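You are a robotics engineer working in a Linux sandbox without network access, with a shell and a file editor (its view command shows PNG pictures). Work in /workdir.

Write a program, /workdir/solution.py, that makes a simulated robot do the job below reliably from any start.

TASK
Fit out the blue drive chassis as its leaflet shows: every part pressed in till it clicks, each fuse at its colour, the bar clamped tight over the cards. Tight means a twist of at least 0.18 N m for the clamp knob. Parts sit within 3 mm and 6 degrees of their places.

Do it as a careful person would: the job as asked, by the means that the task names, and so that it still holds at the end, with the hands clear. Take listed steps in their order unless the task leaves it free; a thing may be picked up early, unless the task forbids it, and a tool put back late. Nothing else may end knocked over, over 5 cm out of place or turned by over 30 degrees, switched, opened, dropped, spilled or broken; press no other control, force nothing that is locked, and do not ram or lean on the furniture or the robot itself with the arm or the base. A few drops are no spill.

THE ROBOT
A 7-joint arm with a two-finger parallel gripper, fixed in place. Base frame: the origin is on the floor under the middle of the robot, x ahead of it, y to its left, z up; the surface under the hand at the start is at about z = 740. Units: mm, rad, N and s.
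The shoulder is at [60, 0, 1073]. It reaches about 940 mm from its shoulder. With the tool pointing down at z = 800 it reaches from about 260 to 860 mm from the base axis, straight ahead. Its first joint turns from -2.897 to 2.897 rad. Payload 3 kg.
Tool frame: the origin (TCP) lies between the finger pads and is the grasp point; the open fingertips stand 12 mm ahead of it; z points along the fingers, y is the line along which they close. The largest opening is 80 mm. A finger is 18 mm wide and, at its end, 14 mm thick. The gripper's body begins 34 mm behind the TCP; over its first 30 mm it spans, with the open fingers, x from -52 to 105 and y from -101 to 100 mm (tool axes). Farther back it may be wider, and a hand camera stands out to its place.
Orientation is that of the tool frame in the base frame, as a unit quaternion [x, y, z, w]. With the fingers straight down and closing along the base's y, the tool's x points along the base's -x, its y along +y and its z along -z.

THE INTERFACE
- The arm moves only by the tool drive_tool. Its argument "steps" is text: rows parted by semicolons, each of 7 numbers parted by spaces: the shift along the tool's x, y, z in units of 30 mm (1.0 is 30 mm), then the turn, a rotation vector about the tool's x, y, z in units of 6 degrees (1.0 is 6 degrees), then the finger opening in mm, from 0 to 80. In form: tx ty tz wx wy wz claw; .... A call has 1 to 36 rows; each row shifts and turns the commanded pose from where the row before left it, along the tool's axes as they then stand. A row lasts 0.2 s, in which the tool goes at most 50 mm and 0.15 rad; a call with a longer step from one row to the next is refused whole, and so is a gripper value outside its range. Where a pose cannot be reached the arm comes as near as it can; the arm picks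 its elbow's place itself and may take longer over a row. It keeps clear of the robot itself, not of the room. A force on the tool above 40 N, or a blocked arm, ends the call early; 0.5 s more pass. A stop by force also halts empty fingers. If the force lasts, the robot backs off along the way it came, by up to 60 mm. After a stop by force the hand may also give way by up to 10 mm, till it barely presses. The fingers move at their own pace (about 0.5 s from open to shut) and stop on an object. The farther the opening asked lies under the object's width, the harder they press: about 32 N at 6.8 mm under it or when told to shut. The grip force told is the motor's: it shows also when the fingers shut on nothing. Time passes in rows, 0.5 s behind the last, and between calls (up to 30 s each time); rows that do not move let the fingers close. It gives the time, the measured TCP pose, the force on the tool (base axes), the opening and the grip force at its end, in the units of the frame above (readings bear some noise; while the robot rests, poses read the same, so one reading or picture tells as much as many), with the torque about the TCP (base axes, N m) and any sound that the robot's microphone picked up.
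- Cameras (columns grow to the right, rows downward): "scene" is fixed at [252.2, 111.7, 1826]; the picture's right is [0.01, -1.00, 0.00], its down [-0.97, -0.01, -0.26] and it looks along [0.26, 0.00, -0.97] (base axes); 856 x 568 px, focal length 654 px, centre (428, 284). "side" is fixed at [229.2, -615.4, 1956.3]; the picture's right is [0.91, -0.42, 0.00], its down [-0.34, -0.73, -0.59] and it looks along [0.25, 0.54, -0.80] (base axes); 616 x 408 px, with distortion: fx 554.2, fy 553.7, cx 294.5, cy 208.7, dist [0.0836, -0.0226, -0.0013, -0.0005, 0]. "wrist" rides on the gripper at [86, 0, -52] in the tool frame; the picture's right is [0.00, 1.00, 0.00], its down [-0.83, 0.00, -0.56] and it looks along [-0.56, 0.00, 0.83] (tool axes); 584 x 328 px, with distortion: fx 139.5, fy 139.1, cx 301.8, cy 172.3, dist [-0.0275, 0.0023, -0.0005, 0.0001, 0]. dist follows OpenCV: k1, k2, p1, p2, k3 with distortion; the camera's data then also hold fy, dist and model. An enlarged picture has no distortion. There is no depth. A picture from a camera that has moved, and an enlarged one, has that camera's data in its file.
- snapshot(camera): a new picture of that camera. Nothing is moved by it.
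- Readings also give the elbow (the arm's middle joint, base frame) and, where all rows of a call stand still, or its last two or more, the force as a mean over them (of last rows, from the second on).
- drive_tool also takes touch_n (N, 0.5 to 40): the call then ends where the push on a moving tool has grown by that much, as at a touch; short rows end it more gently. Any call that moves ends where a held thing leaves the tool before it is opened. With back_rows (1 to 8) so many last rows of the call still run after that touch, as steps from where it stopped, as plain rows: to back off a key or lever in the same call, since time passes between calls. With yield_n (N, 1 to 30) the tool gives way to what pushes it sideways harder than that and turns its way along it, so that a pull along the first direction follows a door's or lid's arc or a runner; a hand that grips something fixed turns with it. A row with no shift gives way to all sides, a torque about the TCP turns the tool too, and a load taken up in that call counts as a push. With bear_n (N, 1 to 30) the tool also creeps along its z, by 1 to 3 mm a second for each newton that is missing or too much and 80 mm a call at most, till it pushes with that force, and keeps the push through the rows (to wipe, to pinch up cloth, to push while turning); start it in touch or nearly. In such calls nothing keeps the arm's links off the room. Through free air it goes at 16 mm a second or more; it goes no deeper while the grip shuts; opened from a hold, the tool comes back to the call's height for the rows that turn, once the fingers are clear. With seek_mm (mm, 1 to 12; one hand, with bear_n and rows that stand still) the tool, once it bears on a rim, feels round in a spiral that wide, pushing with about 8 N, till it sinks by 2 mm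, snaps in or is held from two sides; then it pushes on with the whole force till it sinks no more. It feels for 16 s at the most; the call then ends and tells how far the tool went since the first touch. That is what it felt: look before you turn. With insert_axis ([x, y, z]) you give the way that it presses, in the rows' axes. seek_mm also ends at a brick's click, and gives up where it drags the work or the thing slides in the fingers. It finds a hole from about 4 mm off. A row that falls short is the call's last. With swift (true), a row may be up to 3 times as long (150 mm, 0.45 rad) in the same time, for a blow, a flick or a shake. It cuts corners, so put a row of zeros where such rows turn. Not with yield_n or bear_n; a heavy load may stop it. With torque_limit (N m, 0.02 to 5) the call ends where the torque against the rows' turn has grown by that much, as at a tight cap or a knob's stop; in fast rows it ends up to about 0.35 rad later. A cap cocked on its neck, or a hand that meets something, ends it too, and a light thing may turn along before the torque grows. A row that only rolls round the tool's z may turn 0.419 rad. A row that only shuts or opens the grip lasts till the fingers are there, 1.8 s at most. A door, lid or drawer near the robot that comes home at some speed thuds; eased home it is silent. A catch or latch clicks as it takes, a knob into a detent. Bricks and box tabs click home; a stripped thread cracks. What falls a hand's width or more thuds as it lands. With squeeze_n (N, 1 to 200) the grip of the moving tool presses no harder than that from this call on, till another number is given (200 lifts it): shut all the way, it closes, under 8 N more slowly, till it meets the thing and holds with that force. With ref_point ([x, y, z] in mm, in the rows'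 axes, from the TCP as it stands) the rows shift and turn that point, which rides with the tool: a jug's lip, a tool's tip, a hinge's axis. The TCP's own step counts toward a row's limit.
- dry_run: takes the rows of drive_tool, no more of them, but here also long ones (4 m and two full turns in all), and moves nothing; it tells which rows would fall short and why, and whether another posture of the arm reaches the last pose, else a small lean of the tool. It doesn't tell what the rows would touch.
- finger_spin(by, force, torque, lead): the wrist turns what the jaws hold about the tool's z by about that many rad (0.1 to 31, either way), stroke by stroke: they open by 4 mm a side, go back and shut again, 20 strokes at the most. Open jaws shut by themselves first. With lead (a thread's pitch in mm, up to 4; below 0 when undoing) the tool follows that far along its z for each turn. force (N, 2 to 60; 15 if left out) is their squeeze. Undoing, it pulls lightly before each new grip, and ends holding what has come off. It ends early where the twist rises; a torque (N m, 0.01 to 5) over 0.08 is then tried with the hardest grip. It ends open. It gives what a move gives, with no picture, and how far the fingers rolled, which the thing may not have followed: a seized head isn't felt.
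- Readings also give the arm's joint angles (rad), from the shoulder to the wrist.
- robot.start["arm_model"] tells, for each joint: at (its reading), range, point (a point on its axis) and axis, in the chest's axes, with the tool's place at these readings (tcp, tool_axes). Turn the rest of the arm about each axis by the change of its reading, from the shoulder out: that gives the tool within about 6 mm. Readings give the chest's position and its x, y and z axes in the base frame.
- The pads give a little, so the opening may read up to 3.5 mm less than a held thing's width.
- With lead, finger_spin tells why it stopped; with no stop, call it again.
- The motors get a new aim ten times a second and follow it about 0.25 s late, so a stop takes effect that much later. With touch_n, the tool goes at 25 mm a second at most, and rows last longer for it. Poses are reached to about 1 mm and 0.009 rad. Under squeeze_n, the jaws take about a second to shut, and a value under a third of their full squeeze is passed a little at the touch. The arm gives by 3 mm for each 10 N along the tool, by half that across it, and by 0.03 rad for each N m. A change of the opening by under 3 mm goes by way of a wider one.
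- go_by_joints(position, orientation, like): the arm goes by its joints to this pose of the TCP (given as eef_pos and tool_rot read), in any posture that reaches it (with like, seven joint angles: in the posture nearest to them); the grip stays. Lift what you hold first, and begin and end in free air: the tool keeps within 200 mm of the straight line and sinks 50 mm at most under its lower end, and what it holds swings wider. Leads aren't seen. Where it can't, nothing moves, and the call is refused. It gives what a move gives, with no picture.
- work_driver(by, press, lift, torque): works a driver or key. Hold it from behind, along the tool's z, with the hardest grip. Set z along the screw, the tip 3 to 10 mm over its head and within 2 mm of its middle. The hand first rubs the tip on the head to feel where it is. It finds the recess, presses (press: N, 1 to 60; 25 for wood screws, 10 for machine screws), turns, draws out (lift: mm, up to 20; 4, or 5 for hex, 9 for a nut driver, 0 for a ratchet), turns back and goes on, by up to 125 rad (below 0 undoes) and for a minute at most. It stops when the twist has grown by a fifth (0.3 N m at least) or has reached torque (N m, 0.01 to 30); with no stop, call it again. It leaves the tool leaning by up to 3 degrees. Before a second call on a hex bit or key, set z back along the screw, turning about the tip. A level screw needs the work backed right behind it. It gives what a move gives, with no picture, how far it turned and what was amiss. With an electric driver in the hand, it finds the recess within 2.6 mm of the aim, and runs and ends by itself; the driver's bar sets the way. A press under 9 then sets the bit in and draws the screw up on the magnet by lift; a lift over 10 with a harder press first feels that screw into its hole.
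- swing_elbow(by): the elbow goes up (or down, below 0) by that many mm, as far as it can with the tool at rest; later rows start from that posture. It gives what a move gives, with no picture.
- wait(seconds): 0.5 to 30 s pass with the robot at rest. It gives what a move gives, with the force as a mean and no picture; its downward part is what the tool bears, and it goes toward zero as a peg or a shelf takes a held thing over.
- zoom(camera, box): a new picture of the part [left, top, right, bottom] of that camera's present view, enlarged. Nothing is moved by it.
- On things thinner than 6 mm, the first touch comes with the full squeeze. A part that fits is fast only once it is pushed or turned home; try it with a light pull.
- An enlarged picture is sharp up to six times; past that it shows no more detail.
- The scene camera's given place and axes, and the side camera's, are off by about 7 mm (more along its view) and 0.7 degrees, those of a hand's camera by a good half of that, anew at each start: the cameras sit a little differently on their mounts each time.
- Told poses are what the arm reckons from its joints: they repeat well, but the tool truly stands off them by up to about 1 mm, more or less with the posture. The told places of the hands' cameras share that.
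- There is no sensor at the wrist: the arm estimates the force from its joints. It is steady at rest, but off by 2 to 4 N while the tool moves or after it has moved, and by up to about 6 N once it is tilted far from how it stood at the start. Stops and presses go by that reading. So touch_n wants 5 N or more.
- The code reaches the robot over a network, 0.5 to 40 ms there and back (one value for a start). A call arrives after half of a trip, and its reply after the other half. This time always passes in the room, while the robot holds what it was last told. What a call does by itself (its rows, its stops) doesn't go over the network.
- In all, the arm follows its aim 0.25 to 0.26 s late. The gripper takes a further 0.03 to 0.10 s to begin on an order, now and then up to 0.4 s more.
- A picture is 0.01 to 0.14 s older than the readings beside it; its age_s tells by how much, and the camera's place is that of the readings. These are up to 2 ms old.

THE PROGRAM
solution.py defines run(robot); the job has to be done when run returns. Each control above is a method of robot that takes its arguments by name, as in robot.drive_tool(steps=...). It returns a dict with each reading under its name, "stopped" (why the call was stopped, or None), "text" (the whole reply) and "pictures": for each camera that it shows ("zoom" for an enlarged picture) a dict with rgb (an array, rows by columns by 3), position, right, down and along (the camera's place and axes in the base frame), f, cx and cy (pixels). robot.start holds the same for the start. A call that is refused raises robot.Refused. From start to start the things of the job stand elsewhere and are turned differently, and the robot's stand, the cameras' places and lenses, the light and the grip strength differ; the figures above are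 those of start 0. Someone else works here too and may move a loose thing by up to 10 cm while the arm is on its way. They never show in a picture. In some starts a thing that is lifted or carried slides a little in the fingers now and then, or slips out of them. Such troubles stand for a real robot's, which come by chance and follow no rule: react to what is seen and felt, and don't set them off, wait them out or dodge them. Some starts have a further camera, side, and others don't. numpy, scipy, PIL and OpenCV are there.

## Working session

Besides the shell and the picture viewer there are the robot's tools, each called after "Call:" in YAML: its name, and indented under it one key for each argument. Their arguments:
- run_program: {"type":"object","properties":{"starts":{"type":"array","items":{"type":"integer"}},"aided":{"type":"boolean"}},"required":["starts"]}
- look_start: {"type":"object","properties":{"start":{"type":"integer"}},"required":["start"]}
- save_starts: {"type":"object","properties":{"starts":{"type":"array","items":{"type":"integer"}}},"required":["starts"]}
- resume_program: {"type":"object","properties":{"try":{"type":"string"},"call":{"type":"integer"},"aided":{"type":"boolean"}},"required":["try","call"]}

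Start 0 reads:
time_s: 0.0
eef_pos: [339.4, 330.0, 1132.0]
tool_rot: [0.0, 1.0, 0.0, 0.0]
ft_force: [0.0, 0.0, 0.0]
ft_torque: [0.0, 0.0, 0.0]
gripper_width: 80.0
gripper_force: 0.0
joint angles: [0.84, -0.391, 0.024, 2.321, 0.01, 1.211, 0.859]
elbow: [29.1, -31.9, 1396.9]
chest position: [0.3, 0.1, 1072.8]
chest axes: [[1.0, 0.0004, 0.0], [-0.0004, 1.0, 0.0], [0.0, 0.0, 1.0]]
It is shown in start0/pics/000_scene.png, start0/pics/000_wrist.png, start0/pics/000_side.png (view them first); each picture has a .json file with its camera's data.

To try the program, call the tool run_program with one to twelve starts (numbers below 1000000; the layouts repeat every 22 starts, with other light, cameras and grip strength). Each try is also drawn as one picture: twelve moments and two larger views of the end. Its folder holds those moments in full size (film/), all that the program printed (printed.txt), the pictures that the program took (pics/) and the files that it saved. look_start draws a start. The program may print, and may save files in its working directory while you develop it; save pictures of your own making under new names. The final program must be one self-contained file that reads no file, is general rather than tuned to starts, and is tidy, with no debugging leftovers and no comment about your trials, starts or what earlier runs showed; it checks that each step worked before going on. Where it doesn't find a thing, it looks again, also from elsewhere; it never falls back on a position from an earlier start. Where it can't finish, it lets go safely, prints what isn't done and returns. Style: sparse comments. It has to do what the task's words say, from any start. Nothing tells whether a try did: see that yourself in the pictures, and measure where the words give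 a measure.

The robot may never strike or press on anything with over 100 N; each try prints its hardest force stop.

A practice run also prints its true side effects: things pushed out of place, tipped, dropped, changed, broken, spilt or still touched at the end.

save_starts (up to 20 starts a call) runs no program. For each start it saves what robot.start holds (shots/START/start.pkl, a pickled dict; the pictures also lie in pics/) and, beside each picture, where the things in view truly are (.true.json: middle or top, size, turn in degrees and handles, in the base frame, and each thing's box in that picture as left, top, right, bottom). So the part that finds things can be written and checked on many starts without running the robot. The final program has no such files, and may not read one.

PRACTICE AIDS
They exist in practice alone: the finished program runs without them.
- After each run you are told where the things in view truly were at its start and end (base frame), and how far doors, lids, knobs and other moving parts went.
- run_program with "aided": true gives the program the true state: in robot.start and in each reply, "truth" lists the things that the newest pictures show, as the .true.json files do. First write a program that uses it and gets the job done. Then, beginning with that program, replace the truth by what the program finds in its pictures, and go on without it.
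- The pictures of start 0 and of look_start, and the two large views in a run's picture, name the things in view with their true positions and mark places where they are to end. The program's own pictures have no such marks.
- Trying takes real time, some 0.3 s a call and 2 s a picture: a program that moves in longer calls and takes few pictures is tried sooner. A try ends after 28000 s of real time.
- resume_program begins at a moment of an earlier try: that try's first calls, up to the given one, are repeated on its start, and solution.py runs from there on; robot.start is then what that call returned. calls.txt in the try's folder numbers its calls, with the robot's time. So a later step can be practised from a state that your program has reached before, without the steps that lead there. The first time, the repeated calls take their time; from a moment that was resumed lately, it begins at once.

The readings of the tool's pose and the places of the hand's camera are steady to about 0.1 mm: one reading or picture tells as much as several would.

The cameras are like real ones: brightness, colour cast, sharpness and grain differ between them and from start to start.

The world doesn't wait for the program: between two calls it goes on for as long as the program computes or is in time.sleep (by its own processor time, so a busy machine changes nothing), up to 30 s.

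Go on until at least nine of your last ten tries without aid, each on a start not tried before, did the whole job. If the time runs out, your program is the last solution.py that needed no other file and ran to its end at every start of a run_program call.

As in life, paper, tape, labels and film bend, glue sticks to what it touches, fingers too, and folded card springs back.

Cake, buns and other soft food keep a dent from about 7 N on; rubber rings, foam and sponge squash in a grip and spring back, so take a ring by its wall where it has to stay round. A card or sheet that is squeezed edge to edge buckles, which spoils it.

```bash
cd /workdir; ls -laR . | head -50; for f in start0/pics/*.json; do echo $f; cat $f; echo; done; nproc; python3 -c "import cv2, numpy, scipy; print(cv2.__version__, numpy.__version__, scipy.__version__)"; pip list 2>/dev/null
```

```text
.:
total 16
drwxr-xr-x  4 agent agent 4096 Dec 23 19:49 .
drwxr-xr-x 22 root  root  4096 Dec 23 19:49 ..
drwxr-xr-x  2 agent agent 4096 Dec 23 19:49 pics
drwxr-xr-x  3 agent agent 4096 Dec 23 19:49 start0

./pics:
total 8
drwxr-xr-x 2 agent agent 4096 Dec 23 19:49 .
drwxr-xr-x 4 agent agent 4096 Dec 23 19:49 ..

./start0:
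total 12
drwxr-xr-x 3 agent agent 4096 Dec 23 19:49 .
drwxr-xr-x 4 agent agent 4096 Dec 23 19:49 ..
drwxr-xr-x 2 agent agent 4096 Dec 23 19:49 pics

./start0/pics:
total 1376
drwxr-xr-x 2 agent agent   4096 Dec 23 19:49 .
drwxr-xr-x 3 agent agent   4096 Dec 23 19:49 ..
-rw-r--r-- 1 agent agent    192 Jan  1  1970 000_scene.json
-rw-r--r-- 1 agent agent 652559 Jan  1  1970 000_scene.png
-rw-r--r-- 1 agent agent    277 Jan  1  1970 000_side.json
-rw-r--r-- 1 agent agent 424298 Jan  1  1970 000_side.png
-rw-r--r-- 1 agent agent    273 Jan  1  1970 000_wrist.json
-rw-r--r-- 1 agent agent 304382 Jan  1  1970 000_wrist.png
start0/pics/000_scene.json
{"position": [252.2, 111.7, 1826.0], "right": [0.0096, -1.0, 0.0], "down": [-0.966, -0.0092, -0.2583], "along": [0.2583, 0.0025, -0.9661], "f": 654.0, "cx": 428.0, "cy": 284.0, "age_s": 0.038}
start0/pics/000_side.json
{"position": [229.2, -615.4, 1956.3], "right": [0.9052, -0.4249, 0.0], "down": [-0.3417, -0.7279, -0.5945], "along": [0.2526, 0.5382, -0.8041], "f": 554.2, "cx": 294.5, "cy": 208.7, "fy": 553.7, "dist": [0.0836, -0.0226, -0.0013, -0.0005, 0], "model": "radial", "age_s": 0.046}
start0/pics/000_wrist.json
{"position": [252.0, 329.5, 1184.7], "right": [-0.0007, 1.0, -0.0001], "down": [0.8269, 0.0006, 0.5623], "along": [0.5623, 0.0002, -0.8269], "f": 139.5, "cx": 301.8, "cy": 172.3, "fy": 139.1, "dist": [-0.0275, 0.0023, -0.0005, 0.0001, 0], "model": "radial", "age_s": 0.037}
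2
4.12.0 2.3.5 1.16.1
```

View /workdir/start0/pics/000_scene.png

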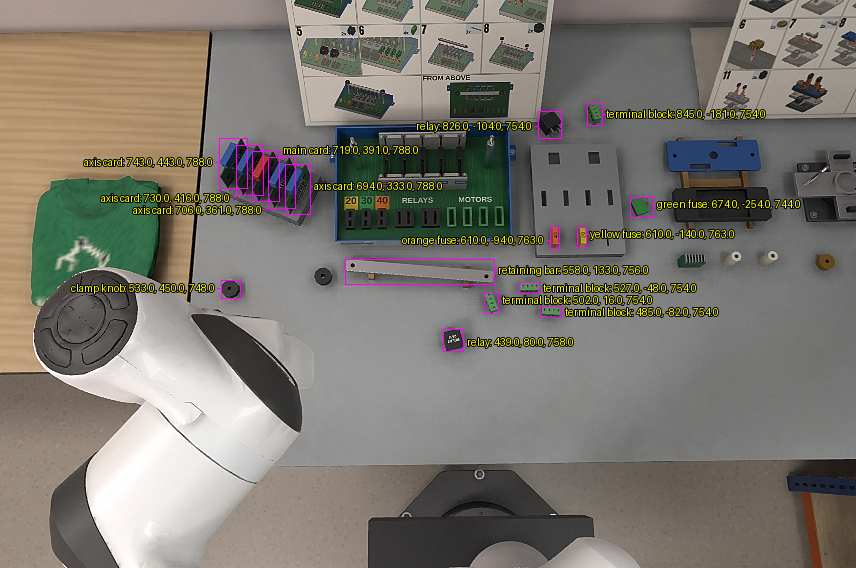

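View /workdir/start0/pics/000_wrist.png

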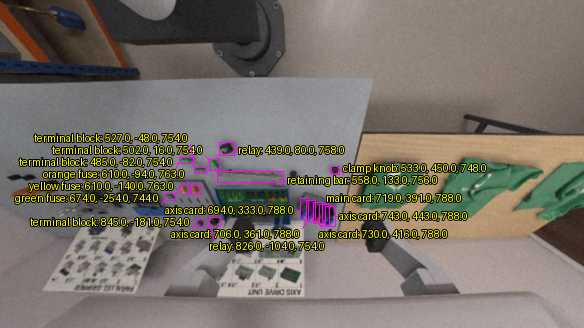

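View /workdir/start0/pics/000_side.png

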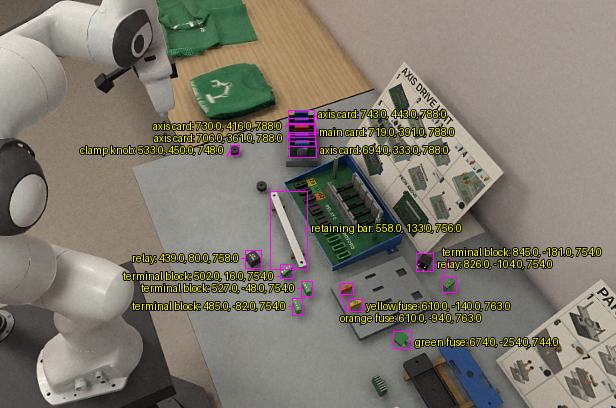

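Call:
save_starts:
  starts: [0,1,2,3,4,5,6,7,8,9,10,11,12,13,14,15,16,17,18,19]

```text
shots/0: start.pkl, pics/000_scene.true.json, pics/000_wrist.true.json, pics/000_side.true.json
shots/1: start.pkl, pics/000_scene.true.json, pics/000_wrist.true.json, pics/000_side.true.json
shots/2: start.pkl, pics/000_scene.true.json, pics/000_wrist.true.json, pics/000_side.true.json
shots/3: start.pkl, pics/000_scene.true.json, pics/000_wrist.true.json, pics/000_side.true.json
shots/4: start.pkl, pics/000_scene.true.json, pics/000_wrist.true.json, pics/000_side.true.json
shots/5: start.pkl, pics/000_scene.true.json, pics/000_wrist.true.json, pics/000_side.true.json
shots/6: start.pkl, pics/000_scene.true.json, pics/000_wrist.true.json, pics/000_side.true.json
shots/7: start.pkl, pics/000_scene.true.json, pics/000_wrist.true.json, pics/000_side.true.json
shots/8: start.pkl, pics/000_scene.true.json, pics/000_wrist.true.json, pics/000_side.true.json
shots/9: start.pkl, pics/000_scene.true.json, pics/000_wrist.true.json, pics/000_side.true.json
shots/10: start.pkl, pics/000_scene.true.json, pics/000_wrist.true.json, pics/000_side.true.json
shots/11: start.pkl, pics/000_scene.true.json, pics/000_wrist.true.json, pics/000_side.true.json
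shots/12: start.pkl, pics/000_scene.true.json, pics/000_wrist.true.json, pics/000_side.true.json
shots/13: start.pkl, pics/000_scene.true.json, pics/000_wrist.true.json, pics/000_side.true.json
shots/14: start.pkl, pics/000_scene.true.json, pics/000_wrist.true.json, pics/000_side.true.json
shots/15: start.pkl, pics/000_scene.true.json, pics/000_wrist.true.json, pics/000_side.true.json
shots/16: start.pkl, pics/000_scene.true.json, pics/000_wrist.true.json, pics/000_side.true.json
shots/17: start.pkl, pics/000_scene.true.json, pics/000_wrist.true.json, pics/000_side.true.json
shots/18: start.pkl, pics/000_scene.true.json, pics/000_wrist.true.json, pics/000_side.true.json
shots/19: start.pkl, pics/000_scene.true.json, pics/000_wrist.true.json, pics/000_side.true.json
```

```bash
cd /workdir; ls -R shots | head -40; cat shots/0/pics/*scene.true.json | head -300
```

```text
shots:
0
1
10
11
12
13
14
15
16
17
18
19
2
3
4
5
6
7
8
9

shots/0:
pics
start.pkl

shots/0/pics:
000_scene.json
000_scene.png
000_scene.true.json
000_side.json
000_side.png
000_side.true.json
000_wrist.json
000_wrist.png
000_wrist.true.json

shots/1:
pics
start.pkl
{"time_s": 0.0, "things": [{"name": "retaining bar", "centre": [558.0, 133.0, 756.0], "size": [248.0, 20.0, 8.0], "yaw": -96.0, "tilt": 0, "foot_top_z": [752.0, 760.0], "box": [345, 259, 494, 284]}, {"name": "main card", "centre": [719.0, 391.0, 788.0], "size": [12.0, 76.0, 84.0], "yaw": -114.0, "tilt": 2, "foot_top_z": [746.0, 830.0], "box": [252, 151, 279, 201]}, {"name": "axis card", "centre": [743.0, 443.0, 788.0], "size": [17.0, 76.0, 84.0], "yaw": -114.0, "tilt": 2, "foot_top_z": [746.0, 830.0], "box": [219, 138, 247, 188]}, {"name": "axis card", "centre": [694.0, 333.0, 788.0], "size": [17.0, 76.0, 84.0], "yaw": -114.0, "tilt": 2, "foot_top_z":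 [746.0, 830.0], "box": [285, 164, 310, 214]}, {"name": "axis card", "centre": [730.0, 416.0, 788.0], "size": [17.0, 76.0, 84.0], "yaw": -114.0, "tilt": 2, "foot_top_z": [746.0, 830.0], "box": [236, 145, 263, 195]}, {"name": "axis card", "centre": [706.0, 361.0, 788.0], "size": [17.0, 76.0, 84.0], "yaw": -114.0, "tilt": 2, "foot_top_z": [746.0, 830.0], "box": [268, 157, 295, 208]}, {"name": "yellow fuse", "centre": [610.0, -140.0, 763.0], "size": [9.0, 29.0, 32.0], "yaw": -90.0, "tilt": 0, "foot_top_z": [747.0, 779.0], "box": [577, 227, 586, 247]}, {"name": "green fuse", "centre": [674.0, -254.0, 744.0], "size": [9.0, 29.0, 32.0], "yaw": 109.0, "tilt": 90, "foot_top_z": [740.0, 749.0], "box": [630, 197, 653, 217]}, {"name": "orange fuse", "centre": [610.0, -94.0, 763.0], "size": [9.0, 29.0, 32.0], "yaw": -90.0, "tilt": 0, "foot_top_z": [747.0, 779.0], "box": [550, 227, 559, 248]}, {"name": "relay", "centre": [439.0, 80.0, 758.0], "size": [28.0, 28.0, 36.0], "yaw": 102.0, "tilt": 0, "foot_top_z": [740.0, 775.0], "box": [443, 329, 463, 351]}, {"name": "relay", "centre": [826.0, -104.0, 754.0], "size": [28.0, 28.0, 36.0], "yaw": 121.0, "tilt": 90, "foot_top_z": [740.0, 768.0], "box": [538, 111, 561, 138]}, {"name": "terminal block", "centre": [845.0, -181.0, 754.0], "size": [13.0, 31.0, 28.0], "yaw": 106.0, "tilt": 0, "foot_top_z": [740.0, 768.0], "box": [587, 103, 602, 125]}, {"name": "terminal block", "centre": [502.0, 16.0, 754.0], "size": [13.0, 31.0, 28.0], "yaw": 109.0, "tilt": 0, "foot_top_z": [740.0, 768.0], "box": [484, 292, 498, 313]}, {"name": "terminal block", "centre": [485.0, -82.0, 754.0], "size": [13.0, 31.0, 28.0], "yaw": 175.0, "tilt": 0, "foot_top_z": [740.0, 768.0], "box": [540, 306, 561, 317]}, {"name": "terminal block", "centre": [527.0, -48.0, 754.0],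 "size": [13.0, 31.0, 28.0], "yaw": 180.0, "tilt": 0, "foot_top_z": [740.0, 768.0], "box": [519, 282, 539, 293]}, {"name": "clamp knob", "centre": [533.0, 450.0, 748.0], "size": [29.0, 29.0, 17.0], "yaw": -83.0, "tilt": 0, "foot_top_z": [740.0, 757.0], "box": [221, 280, 240, 298]}]}
```

Call:
save_starts:
  starts: [20,21,22,23,24,25,26,27,28,29,30,31,32,33,34,35,36,37,38,39]

```text
shots/20: start.pkl, pics/000_scene.true.json, pics/000_wrist.true.json, pics/000_side.true.json
shots/21: start.pkl, pics/000_scene.true.json, pics/000_wrist.true.json, pics/000_side.true.json
shots/22: start.pkl, pics/000_scene.true.json, pics/000_wrist.true.json, pics/000_side.true.json
shots/23: start.pkl, pics/000_scene.true.json, pics/000_wrist.true.json, pics/000_side.true.json
shots/24: start.pkl, pics/000_scene.true.json, pics/000_wrist.true.json, pics/000_side.true.json
shots/25: start.pkl, pics/000_scene.true.json, pics/000_wrist.true.json, pics/000_side.true.json
shots/26: start.pkl, pics/000_scene.true.json, pics/000_wrist.true.json, pics/000_side.true.json
shots/27: start.pkl, pics/000_scene.true.json, pics/000_wrist.true.json, pics/000_side.true.json
shots/28: start.pkl, pics/000_scene.true.json, pics/000_wrist.true.json, pics/000_side.true.json
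shots/29: start.pkl, pics/000_scene.true.json, pics/000_wrist.true.json, pics/000_side.true.json
shots/30: start.pkl, pics/000_scene.true.json, pics/000_wrist.true.json, pics/000_side.true.json
shots/31: start.pkl, pics/000_scene.true.json, pics/000_wrist.true.json, pics/000_side.true.json
shots/32: start.pkl, pics/000_scene.true.json, pics/000_wrist.true.json, pics/000_side.true.json
shots/33: start.pkl, pics/000_scene.true.json, pics/000_wrist.true.json, pics/000_side.true.json
shots/34: start.pkl, pics/000_scene.true.json, pics/000_wrist.true.json, pics/000_side.true.json
shots/35: start.pkl, pics/000_scene.true.json, pics/000_wrist.true.json, pics/000_side.true.json
shots/36: start.pkl, pics/000_scene.true.json, pics/000_wrist.true.json, pics/000_side.true.json
shots/37: start.pkl, pics/000_scene.true.json, pics/000_wrist.true.json, pics/000_side.true.json
shots/38: start.pkl, pics/000_scene.true.json, pics/000_wrist.true.json, pics/000_side.true.json
shots/39: start.pkl, pics/000_scene.true.json, pics/000_wrist.true.json, pics/000_side.true.json
```

```bash
cd /workdir; python3 -c "
import pickle
d=pickle.load(open('shots/0/start.pkl','rb'))
for k,v in d.items():
    if k=='pictures':
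        for c,p in v.items(): print(c,{kk:(vv if kk!='rgb' else vv.shape) for kk,vv in p.items()})
    else: print(k,repr(v))
"
python3 -c "
import cv2,numpy as np
ims=[cv2.imread(f'shots/{i}/pics/000_scene.png') for i in range(20)]
print([i.shape for i in ims])
for k in range(5):
    s=[cv2.resize(i,(856,568)) for i in ims[4*k:4*k+4]]
    cv2.imwrite(f'pics/m{k}.png',np.vstack([np.hstack(s[:2]),np.hstack(s[2:])]))
"
```

```text
stopped None
text 'time_s: 0.0\neef_pos: [339.4, 330.0, 1132.0]\ntool_rot: [0.0, 1.0, 0.0, 0.0]\nft_force: [0.0, 0.0, 0.0]\nft_torque: [0.0, 0.0, 0.0]\ngripper_width: 80.0\ngripper_force: 0.0\njoint angles: [0.84, -0.391, 0.024, 2.321, 0.01, 1.211, 0.859]\nelbow: [29.1, -31.9, 1396.9]\nchest position: [0.3, 0.1, 1072.8]\nchest axes: [[1.0, 0.0004, 0.0], [-0.0004, 1.0, 0.0], [0.0, 0.0, 1.0]]'
time_s 0.0
eef_pos [339.4, 330.0, 1132.0]
tool_rot [0.0, 1.0, 0.0, 0.0]
ft_force [0.0, 0.0, 0.0]
ft_torque [0.0, 0.0, 0.0]
gripper_width 80.0
gripper_force 0.0
joint angles [0.84, -0.391, 0.024, 2.321, 0.01, 1.211, 0.859]
elbow [29.1, -31.9, 1396.9]
chest position [0.3, 0.1, 1072.8]
chest axes [[1.0, 0.0004, 0.0], [-0.0004, 1.0, 0.0], [0.0, 0.0, 1.0]]
scene {'position': array([ 252.2,  111.7, 1826. ]), 'right': array([ 0.0096, -1.    ,  0.    ]), 'down': array([-0.966 , -0.0092, -0.2583]), 'along': array([ 0.2583,  0.0025, -0.9661]), 'f': 654.0, 'cx': 428.0, 'cy': 284.0, 'age_s': 0.038, 'rgb': (568, 856, 3)}
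wrist {'position': array([ 252. ,  329.5, 1184.7]), 'right': array([-7.e-04,  1.e+00, -1.e-04]), 'down': array([8.269e-01, 6.000e-04, 5.623e-01]), 'along': array([ 5.623e-01,  2.000e-04, -8.269e-01]), 'f': 139.5, 'cx': 301.8, 'cy': 172.3, 'fy': 139.1, 'dist': array([-0.0275,  0.0023, -0.0005,  0.0001,  0.    ]), 'model': 'radial', 'age_s': 0.037, 'rgb': (328, 584, 3)}
side {'position': array([ 229.2, -615.4, 1956.3]), 'right': array([ 0.9052, -0.4249,  0.    ]), 'down': array([-0.3417, -0.7279, -0.5945]), 'along': array([ 0.2526,  0.5382, -0.8041]), 'f': 554.2, 'cx': 294.5, 'cy': 208.7, 'fy': 553.7, 'dist': array([ 0.0836, -0.0226, -0.0013, -0.0005,  0.    ]), 'model': 'radial', 'age_s': 0.046, 'rgb': (408, 616, 3)}
arm_model {'at': [0.8402, -0.39165, 0.02443, 2.32111, 0.00995, 1.21196, 0.85957], 'range': [[-2.86234, 2.86234], [-1.72788, 1.72788], [-2.86234, 2.86234], [0.10472, 3.03687], [-2.86234, 2.86234], [-0.57596, 3.12414], [-3.64774, 2.07694]], 'point': [[60.0, 0.0, 0.0], [60.0, 0.0, 0.0], [-20.5, -89.8, 292.1], [28.9, -31.7, 323.6], [282.0, 263.1, 265.9], [282.0, 263.1, 265.9], [339.4, 329.7, 158.9]], 'axis': [[0.0, 0.0, 1.0], [-0.7448, 0.6673, 0.0], [-0.2547, -0.2843, 0.9243], [-0.7596, 0.6503, -0.0093], [0.6114, 0.7091, -0.3512], [-0.7574, 0.653, 0.0001], [-0.0001, 0.0, -1.0]], 'slides': [False, False, False, False, False, False, False], 'tcp': [339.4, 329.7, 58.9], 'tool_axes': [[-1.0, 0.0003, 0.0001], [0.0003, 1.0, 0.0], [-0.0001, 0.0, -1.0]]}
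[(568, 856, 3), (568, 856, 3), (568, 856, 3), (568, 856, 3), (568, 856, 3), (568, 856, 3), (568, 856, 3), (568, 856, 3), (568, 856, 3), (568, 856, 3), (568, 856, 3), (568, 856, 3), (568, 856, 3), (568, 856, 3), (568, 856, 3), (568, 856, 3), (568, 856, 3), (568, 856, 3), (568, 856, 3), (568, 856, 3)]
```

View /workdir/pics/m0.png

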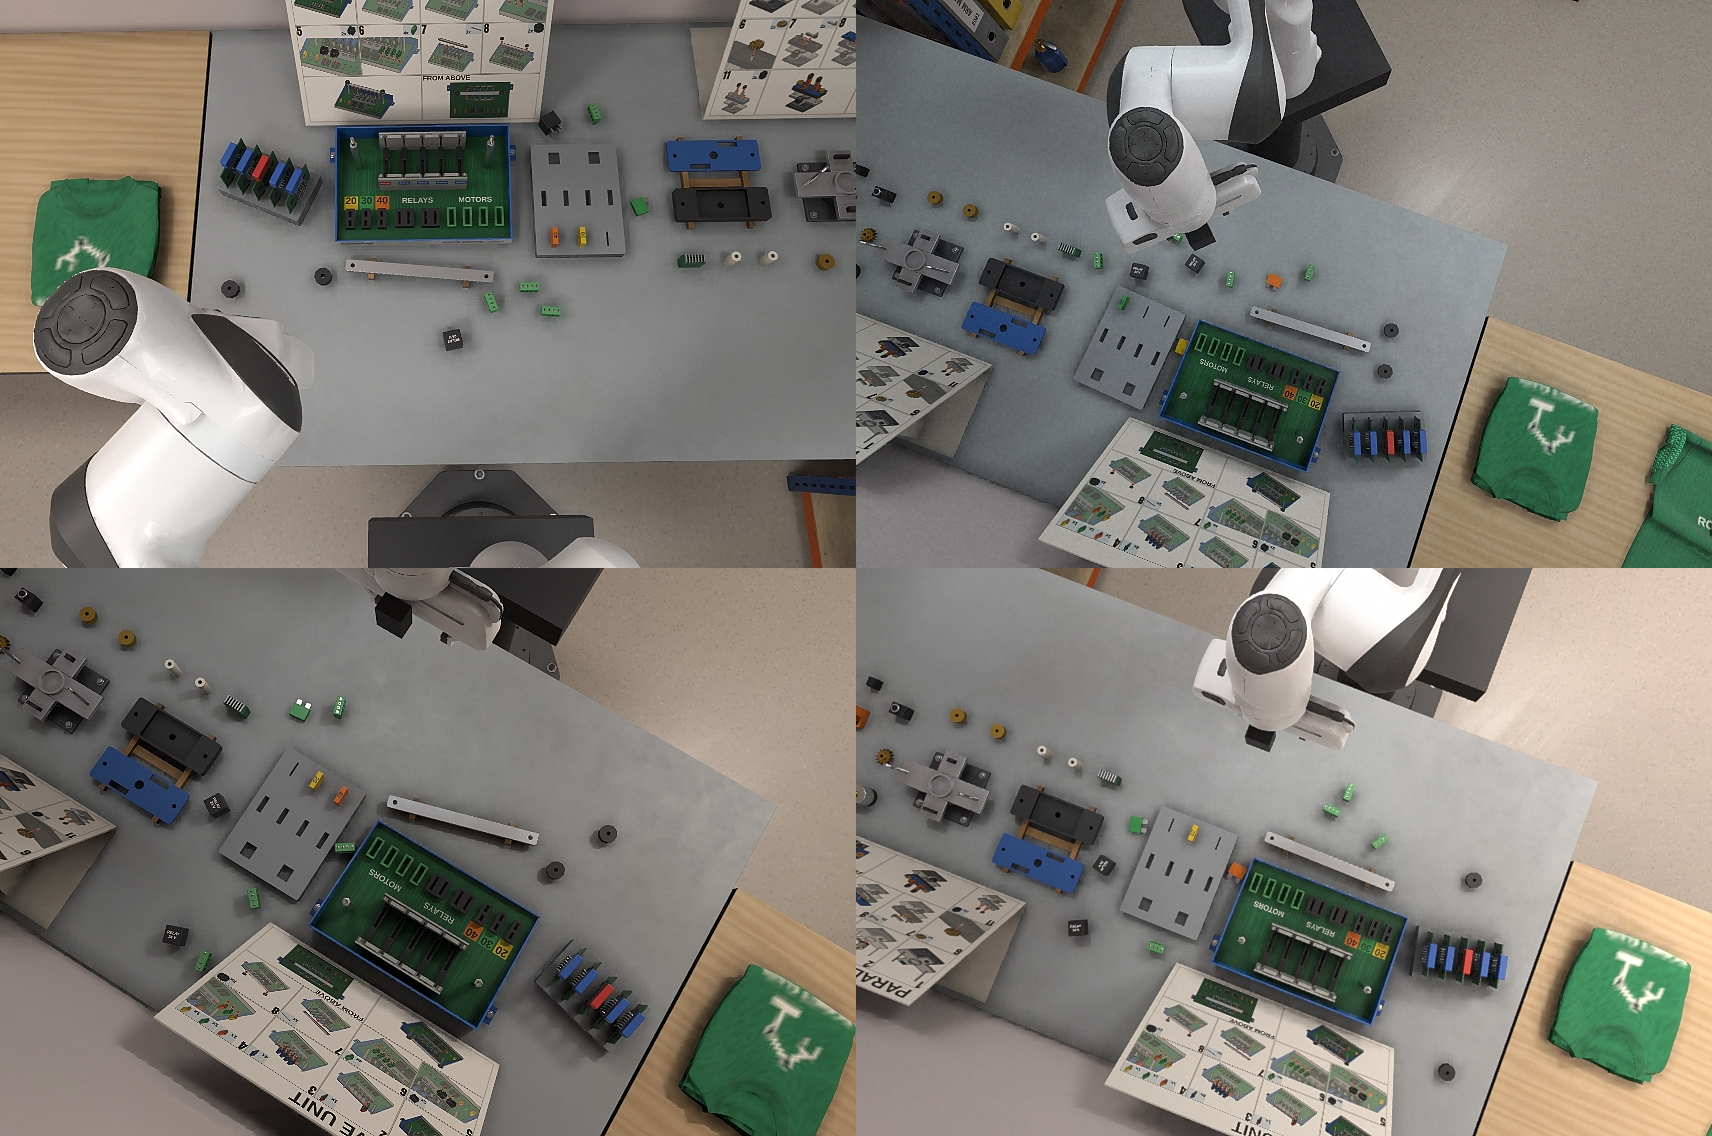

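View /workdir/pics/m1.png

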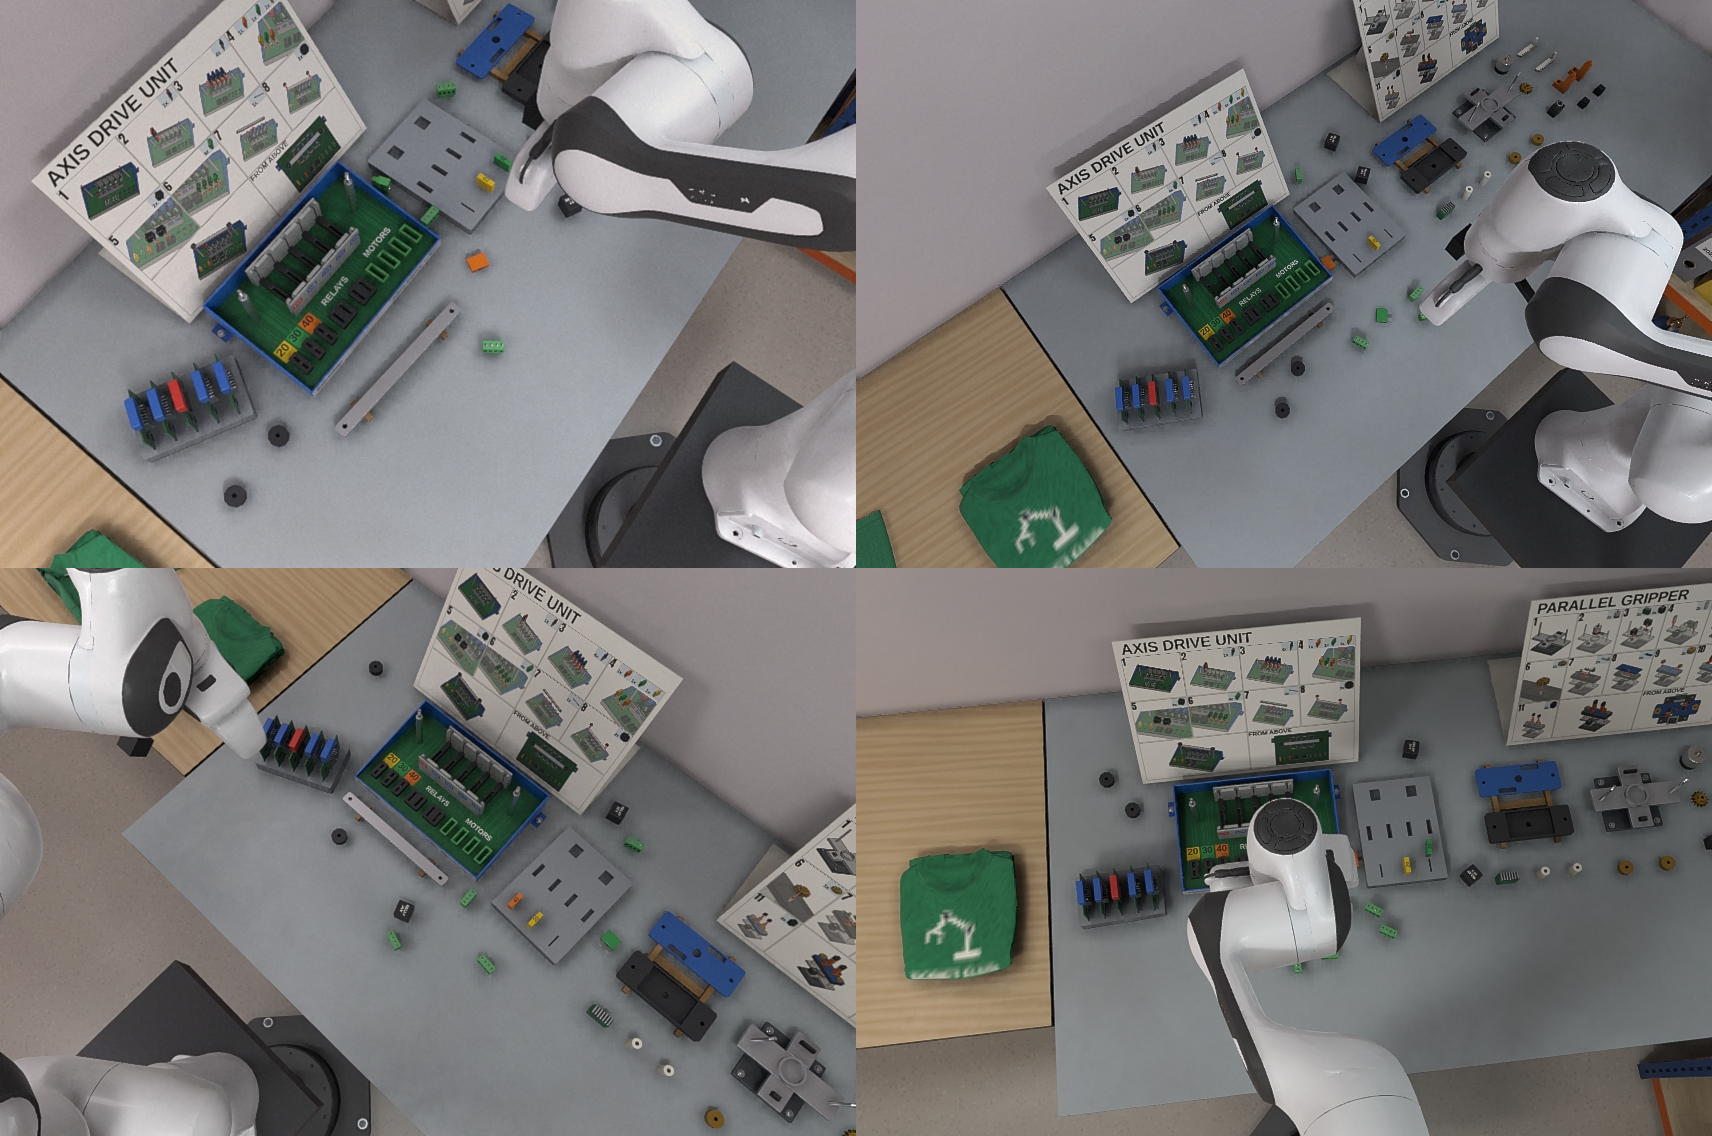

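View /workdir/pics/m2.png

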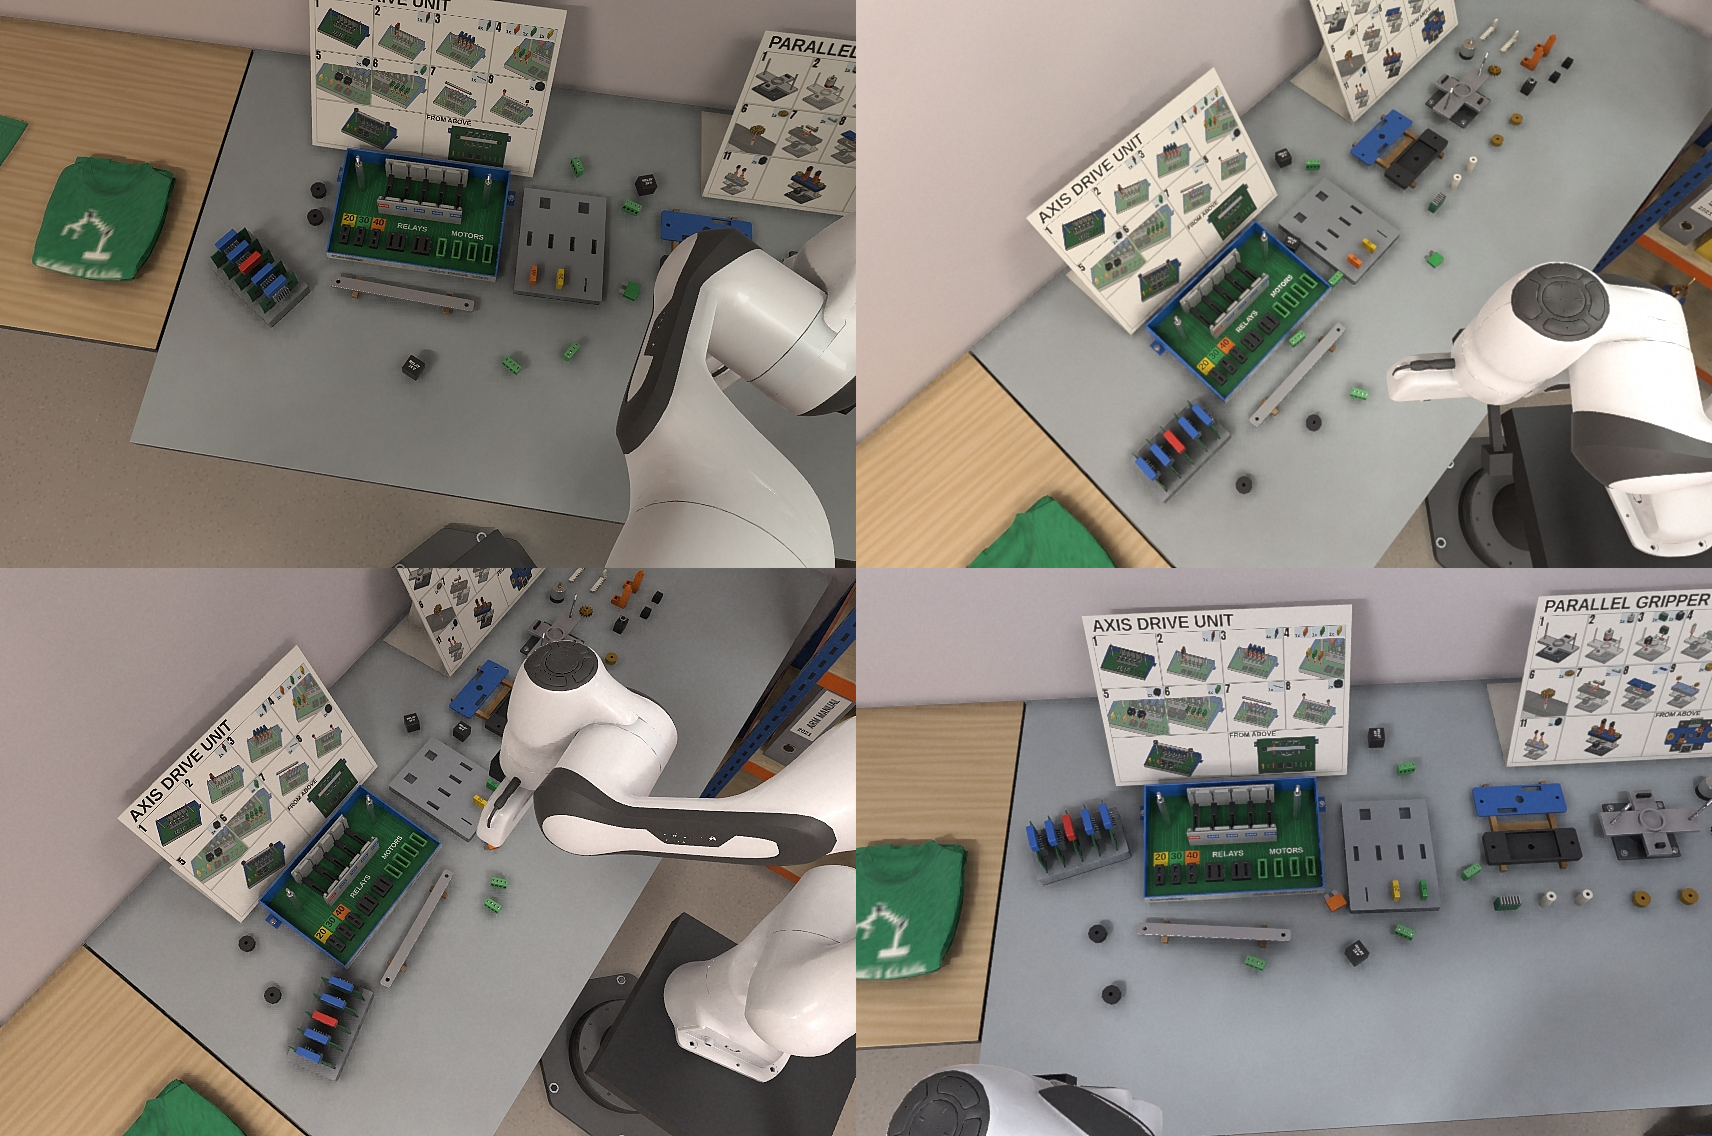

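```bash
cd /workdir; python3 -c "
import json,pickle,os
for s in range(24):
    d=pickle.load(open(f'shots/{s}/start.pkl','rb'))
    T={}
    for c in ['scene','side','wrist']:
        f=f'shots/{s}/pics/000_{c}.true.json'
        if os.path.exists(f):
            for t in json.load(open(f))['things']:
                T[(t['name'],tuple(t['centre']))]=t
    p=d['pictures']['scene']
    print('##',s,d['eef_pos'],d['chest position'],list(d['pictures']),p['position'],p['f'])
    print('; '.join(f\"{t['name'].replace('terminal block','TB').replace(' fuse','')} {int(t['centre'][0])},{int(t['centre'][1])},{int(t['centre'][2])} y{int(t['yaw'])}\"+(f\" T{t['tilt']}\" if t['tilt']>3 else '') for k,t in sorted(T.items()) if 'axis' not in t['name']))
"
```

```text
## 0 [339.4, 330.0, 1132.0] [0.3, 0.1, 1072.8] ['scene', 'wrist', 'side'] [ 252.2  111.7 1826. ] 654.0
clamp knob 533,450,748 y-83; green 674,-254,744 y109 T90; main card 719,391,788 y-114; orange 610,-94,763 y-90; relay 439,80,758 y102; relay 826,-104,754 y121 T90; retaining bar 558,133,756 y-96; TB 485,-82,754 y175; TB 502,16,754 y109; TB 527,-48,754 y180; TB 845,-181,754 y106; yellow 610,-140,763 y-90
## 1 [388.7, -290.6, 1058.3] [0.1, -0.0, 1073.0] ['scene', 'wrist', 'side'] [ 612.6 -250.9 1801.4] 520.9
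clamp knob 735,-85,748 y-1; green 393,-500,763 y-139; main card 845,-144,788 y-113; orange 479,-212,744 y129 T90; relay 347,-448,758 y54; relay 380,-340,758 y122; retaining bar 596,-185,756 y-132; TB 291,-516,754 y-110; TB 307,-355,754 y-59; TB 438,-289,754 y56; TB 493,-138,754 y44; yellow 518,-435,746 y44 T70
## 2 [432.8, 89.3, 1101.4] [-0.1, -0.0, 1073.0] ['scene', 'wrist', 'side'] [ 767.7  303.5 1858.8] 700.8
clamp knob 437,452,748 y118; green 517,-86,744 y7 T90; main card 673,552,788 y-102; orange 610,56,763 y-90; relay 726,-106,758 y61; relay 930,-45,758 y110; retaining bar 541,241,756 y-74; TB 484,-29,754 y108; TB 677,105,754 y34; TB 819,26,754 y-46; TB 940,13,754 y-79; yellow 610,10,763 y-90
## 3 [443.8, -96.2, 1067.9] [0.0, 0.2, 1073.1] ['scene', 'wrist', 'side'] [ 656.3    6.3 1899.6] 633.7
clamp knob 841,385,748 y-13; green 632,-294,744 y103 T90; main card 646,331,788 y-78; orange 648,-94,744 y171 T90; relay 722,-319,758 y-12; relay 842,-320,758 y115; retaining bar 567,56,756 y-91; TB 437,44,754 y91; TB 479,26,754 y175; TB 500,128,754 y-121; TB 824,-177,754 y-178; yellow 610,-190,763 y-90
## 4 [478.7, -73.0, 1052.4] [-0.2, -0.1, 1072.9] ['scene', 'wrist', 'side'] [ 328.   370.6 1773.8] 741.8
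clamp knob 604,442,748 y80; green 610,-186,763 y-90; main card 732,389,788 y-119; orange 550,-35,744 y151 T90; relay 486,-191,758 y-116; relay 587,-264,758 y16; retaining bar 537,170,756 y-94; TB 449,67,754 y-54; TB 646,-44,754 y-1; TB 742,-45,755 y108 T90; TB 768,-249,754 y137; yellow 610,-140,763 y-90
## 5 [396.0, 107.9, 1120.7] [0.1, 0.0, 1072.8] ['scene', 'wrist', 'side'] [ 355.5  489.4 1824.9] 548.6
clamp knob 466,381,748 y-134; green 481,96,744 y-134 T90; main card 633,550,788 y-120; orange 643,103,744 y10 T90; relay 751,-89,758 y124; relay 861,-95,758 y117; retaining bar 563,292,756 y-90; TB 424,33,754 y158; TB 469,176,754 y110; TB 472,17,754 y-174; TB 844,20,754 y-122; yellow 610,10,763 y-90
## 6 [452.8, 276.3, 1081.1] [0.1, 0.0, 1073.0] ['scene', 'wrist', 'side'] [ 324.2 -219.4 1768.1] 597.5
clamp knob 815,366,748 y98; green 682,-315,744 y-5 T90; main card 576,326,788 y-68; orange 622,-151,763 y-94; relay 482,-20,758 y-161; relay 877,-183,758 y-169; retaining bar 571,86,756 y-91; TB 434,-41,754 y161; TB 508,-183,754 y-7; TB 575,-86,754 y-89; TB 849,-242,754 y-168; yellow 619,-197,763 y-94
## 7 [514.7, 52.9, 1073.1] [-0.1, -0.1, 1073.1] ['scene', 'wrist', 'side'] [ 243.1   90.5 2151.6] 780.3
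clamp knob 783,307,748 y73; green 640,-236,764 y-98; main card 616,337,788 y-87; orange 641,-99,744 y31 T90; relay 580,-306,758 y31; relay 843,-237,758 y164; retaining bar 556,42,756 y-95; TB 455,32,754 y-88; TB 465,-27,754 y177; TB 495,-139,754 y149; TB 537,-119,754 y145; yellow 610,-190,763 y-90
## 8 [162.6, -451.6, 1082.2] [-0.1, 0.1, 1073.0] ['scene', 'wrist', 'side'] [ 197.   -15.5 1831. ] 670.8
clamp knob 771,-190,748 y-62; green 335,-556,744 y-153 T90; main card 726,-48,788 y-169; orange 449,-429,763 y-134; relay 438,-170,758 y-160; relay 467,-712,758 y-115; retaining bar 557,-230,756 y-137; TB 309,-398,754 y13; TB 348,-303,754 y-77; TB 450,-662,754 y116; TB 572,-638,754 y72; yellow 417,-462,763 y-134
## 9 [119.7, 410.4, 1078.9] [0.1, -0.2, 1072.8] ['scene', 'wrist', 'side'] [ -47.7  640.3 1785.6] 578.2
clamp knob 59,703,748 y-126; green 471,306,744 y-140 T90; main card 125,810,788 y-48; orange 462,471,763 y-45; relay 512,592,758 y-122; relay 724,595,758 y-67; retaining bar 246,596,756 y-45; TB 201,491,754 y161; TB 311,594,754 y-142; TB 429,511,754 y43; TB 707,532,754 y-2; yellow 495,438,763 y-45
## 10 [474.4, 21.6, 1065.3] [0.1, 0.0, 1072.9] ['scene', 'wrist', 'side'] [ 339.   412.7 1807.9] 586.1
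clamp knob 686,437,748 y104; green 596,-136,763 y-92; main card 568,416,788 y-76; orange 537,-38,744 y-31 T90; relay 725,-213,758 y177; relay 826,-169,758 y-127; retaining bar 549,186,756 y-83; TB 460,74,754 y-88; TB 474,29,754 y-68; TB 485,-190,754 y-69; TB 536,-95,754 y19; yellow 598,-90,763 y-92
## 11 [244.6, 332.2, 1043.2] [-0.1, 0.1, 1073.0] ['scene', 'wrist', 'side'] [ 222.6  107.8 1764.3] 649.5
clamp knob 556,400,748 y-178; green 596,-135,763 y-91; main card 717,439,788 y-73; orange 595,10,744 y-85 T90; relay 497,-16,758 y-148; relay 903,-94,758 y178; retaining bar 547,210,756 y-96; TB 491,145,754 y-23; TB 528,-97,754 y-27; TB 627,-223,754 y29; TB 837,-141,754 y8; yellow 597,-89,763 y-91
## 12 [389.1, -133.5, 1125.6] [-0.2, 0.0, 1072.9] ['scene', 'wrist', 'side'] [ 184.6   32.  2147.4] 780.3
clamp knob 538,461,748 y-169; green 519,-126,744 y163 T90; main card 732,463,788 y-85; orange 559,-18,744 y-179 T90; relay 800,-194,758 y111; relay 857,-99,758 y-89; retaining bar 521,209,756 y-99; TB 424,75,754 y-29; TB 490,22,754 y44; TB 654,-207,754 y-144; TB 777,-2,752 y90 T42; yellow 561,-73,744 y-168 T90
## 13 [476.2, 288.3, 1111.2] [-0.2, 0.1, 1072.9] ['scene', 'wrist', 'side'] [  11.   471.8 1813.8] 680.5
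clamp knob 74,619,748 y-62; green 634,300,763 y-45; main card 250,756,788 y-64; orange 569,365,763 y-45; relay 372,382,758 y147; relay 656,226,758 y118; retaining bar 379,462,756 y-50; TB 489,355,754 y126; TB 519,308,754 y148; TB 790,346,754 y-90; TB 800,386,746 y-57 T90; yellow 601,332,763 y-45
## 14 [459.9, -113.8, 1094.9] [-0.0, 0.0, 1073.1] ['scene', 'wrist', 'side'] [ 344.8  294.5 1785.7] 780.3
clamp knob 493,240,748 y-140; green 523,-324,744 y125 T90; main card 677,334,788 y-81; orange 486,-95,744 y127 T90; relay 494,-192,758 y107; relay 732,-98,760 y90 T21; retaining bar 540,41,756 y-94; TB 419,-203,754 y108; TB 479,-71,754 y-101; TB 642,-90,754 y-70; TB 848,-187,754 y8; yellow 610,-190,763 y-90
## 15 [467.3, 7.4, 1108.8] [-0.0, -0.2, 1072.9] ['scene', 'wrist', 'side'] [  95.8  -85.1 2139.1] 780.3
clamp knob 564,-133,748 y140; green 204,-580,744 y-160 T90; main card 733,-174,788 y-136; orange 365,-498,763 y-135; relay 495,-756,758 y-76; relay 529,-605,758 y-72; retaining bar 472,-290,756 y-139; TB 142,-499,754 y174; TB 325,-348,754 y87; TB 351,-389,754 y-94; TB 459,-520,754 y-16; yellow 332,-530,763 y-135
## 16 [396.4, 162.6, 1114.7] [0.0, 0.1, 1072.9] ['scene', 'wrist', 'side'] [ 373.5  225.3 1858.8] 726.2
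clamp knob 813,399,748 y15; green 578,-265,744 y-95 T90; main card 643,385,788 y-81; orange 610,-94,763 y-90; relay 522,-193,758 y-87; relay 823,-230,754 y-115 T90; retaining bar 533,119,756 y-91; TB 472,112,754 y85; TB 483,-14,754 y175; TB 496,-99,754 y-57; TB 795,-271,746 y-178 T90; yellow 610,-140,763 y-90
## 17 [424.8, 235.1, 1064.2] [-0.1, 0.0, 1073.1] ['scene', 'wrist', 'side'] [ 311.7 -142.1 1828.4] 507.1
clamp knob 747,300,748 y79; green 553,-317,744 y-155 T90; main card 623,345,788 y-88; orange 586,-145,764 y90; relay 426,-217,758 y-103; relay 843,-228,754 y-94 T90; retaining bar 564,55,756 y-86; TB 479,67,754 y-136; TB 547,-217,754 y124; TB 648,-95,754 y-56; TB 807,-92,754 y-163; yellow 610,-190,763 y-90
## 18 [430.4, 27.8, 1089.7] [0.0, 0.1, 1073.1] ['scene', 'wrist', 'side'] [ 244.6  361.5 1824.3] 659.5
clamp knob 269,449,748 y-160; green 634,300,763 y-45; main card 296,770,788 y-41; orange 569,365,763 y-45; relay 362,425,758 y-119; relay 516,253,758 y-66; retaining bar 368,490,756 y-45; TB 501,190,754 y22; TB 606,212,754 y-159; TB 684,256,746 y133 T90; TB 763,501,754 y10; yellow 601,332,763 y-45
## 19 [443.0, 223.2, 1097.3] [0.1, 0.1, 1072.9] ['scene', 'wrist', 'side'] [ 634.7  333.8 1813.9] 561.3
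clamp knob 670,494,748 y-35; green 511,-115,744 y-11 T90; main card 584,538,788 y-90; orange 629,106,744 y120 T90; relay 425,10,758 y-142; relay 874,-3,758 y39; retaining bar 549,302,756 y-91; TB 451,220,754 y-160; TB 475,156,754 y19; TB 532,-52,754 y-123; TB 666,-111,754 y6; yellow 610,10,763 y-90
## 20 [395.1, 7.2, 1075.2] [-0.2, 0.0, 1073.0] ['scene', 'wrist', 'side'] [ 362.1   -6.9 1799.6] 780.3
clamp knob 755,296,748 y146; green 610,-236,763 y-90; main card 618,321,788 y-74; orange 610,-93,744 y-170 T90; relay 582,-296,758 y-151; relay 728,-97,762 y-49 T9; retaining bar 561,78,756 y-86; TB 469,-194,754 y88; TB 698,-297,754 y174; TB 755,-298,746 y116 T90; TB 869,-198,754 y-50; yellow 540,-195,744 y22 T90
## 21 [428.4, 304.0, 1056.4] [0.2, -0.0, 1072.9] ['scene', 'wrist', 'side'] [ 376.3 -114.8 1879.3] 601.4
clamp knob 485,186,748 y-118; green 597,-337,744 y23 T90; main card 704,308,788 y-94; orange 586,-137,744 y-114 T90; relay 691,-363,758 y-61; relay 795,-150,758 y32; retaining bar 568,34,756 y-93; TB 459,-244,754 y159; TB 478,19,754 y60; TB 811,-369,754 y-126; TB 838,-240,754 y20; yellow 610,-240,763 y-90
## 22 [383.3, 297.6, 1135.9] [-0.2, 0.0, 1073.0] ['scene', 'wrist', 'side'] [ 343.3  -12.9 1842.7] 626.3
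clamp knob 533,450,748 y-83; green 674,-254,744 y109 T90; main card 720,391,788 y-114; orange 610,-94,763 y-90; relay 439,80,758 y102; relay 826,-104,754 y121 T90; retaining bar 558,133,756 y-96; TB 485,-82,754 y175; TB 502,15,754 y109; TB 527,-48,754 y180; TB 845,-182,754 y106; yellow 610,-140,763 y-90
## 23 [465.3, 48.7, 1090.6] [-0.1, -0.0, 1073.0] ['scene', 'wrist', 'side'] [ 210.  -137.7 2118.8] 780.3
clamp knob 735,-85,748 y-1; green 393,-500,763 y-139; main card 845,-144,788 y-113; orange 479,-212,744 y129 T90; relay 347,-448,758 y54; relay 380,-340,758 y122; retaining bar 596,-185,756 y-132; TB 291,-516,754 y-110; TB 307,-355,754 y-59; TB 438,-289,754 y56; TB 493,-138,754 y44; yellow 518,-435,746 y44 T70
```

```bash
cd /workdir; cat > solution.py <<'EOF'
import numpy as np
def run(robot):
    print(robot.start.get('truth'))
    for box in ([225,30,510,220],[230,70,365,160],[365,70,500,160],[230,130,365,220],[365,130,500,220],[280,205,480,338],[285,210,385,277],[375,210,475,277],[285,270,385,337],[375,270,475,337],[160,220,290,320],[470,220,610,350],[230,340,450,440],[490,150,590,217],[460,310,580,400]):
        r=robot.zoom(camera='scene',box=box)
        print(r['text'],{k:(v if k!='rgb' else v.shape) for k,v in r['pictures']['zoom'].items()})
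    r=robot.zoom(camera='wrist',box=[200,100,400,212])
    print(r['text'],{k:(v if k!='rgb' else v.shape) for k,v in r['pictures']['zoom'].items()})
    r=robot.zoom(camera='wrist',box=[0,0,584,328])
    print(r['text'],{k:(v if k!='rgb' else v.shape) for k,v in r['pictures']['zoom'].items()})
    r=robot.zoom(camera='wrist',box=[250,100,350,200])
    print(r['text'],{k:(v if k!='rgb' else v.shape) for k,v in r['pictures']['zoom'].items()})
    r=robot.drive_tool(steps='0 0 0 0 0 0 40')
    print(r['text'],r.keys(),r['pictures'].keys())
    r=robot.dry_run(steps='0 0 5 0 0 0 40; -30 0 0 0 0 0 40')
    print(r['text'],r.keys())
    print(dir(robot))
EOF
```

```text
(no output)
```

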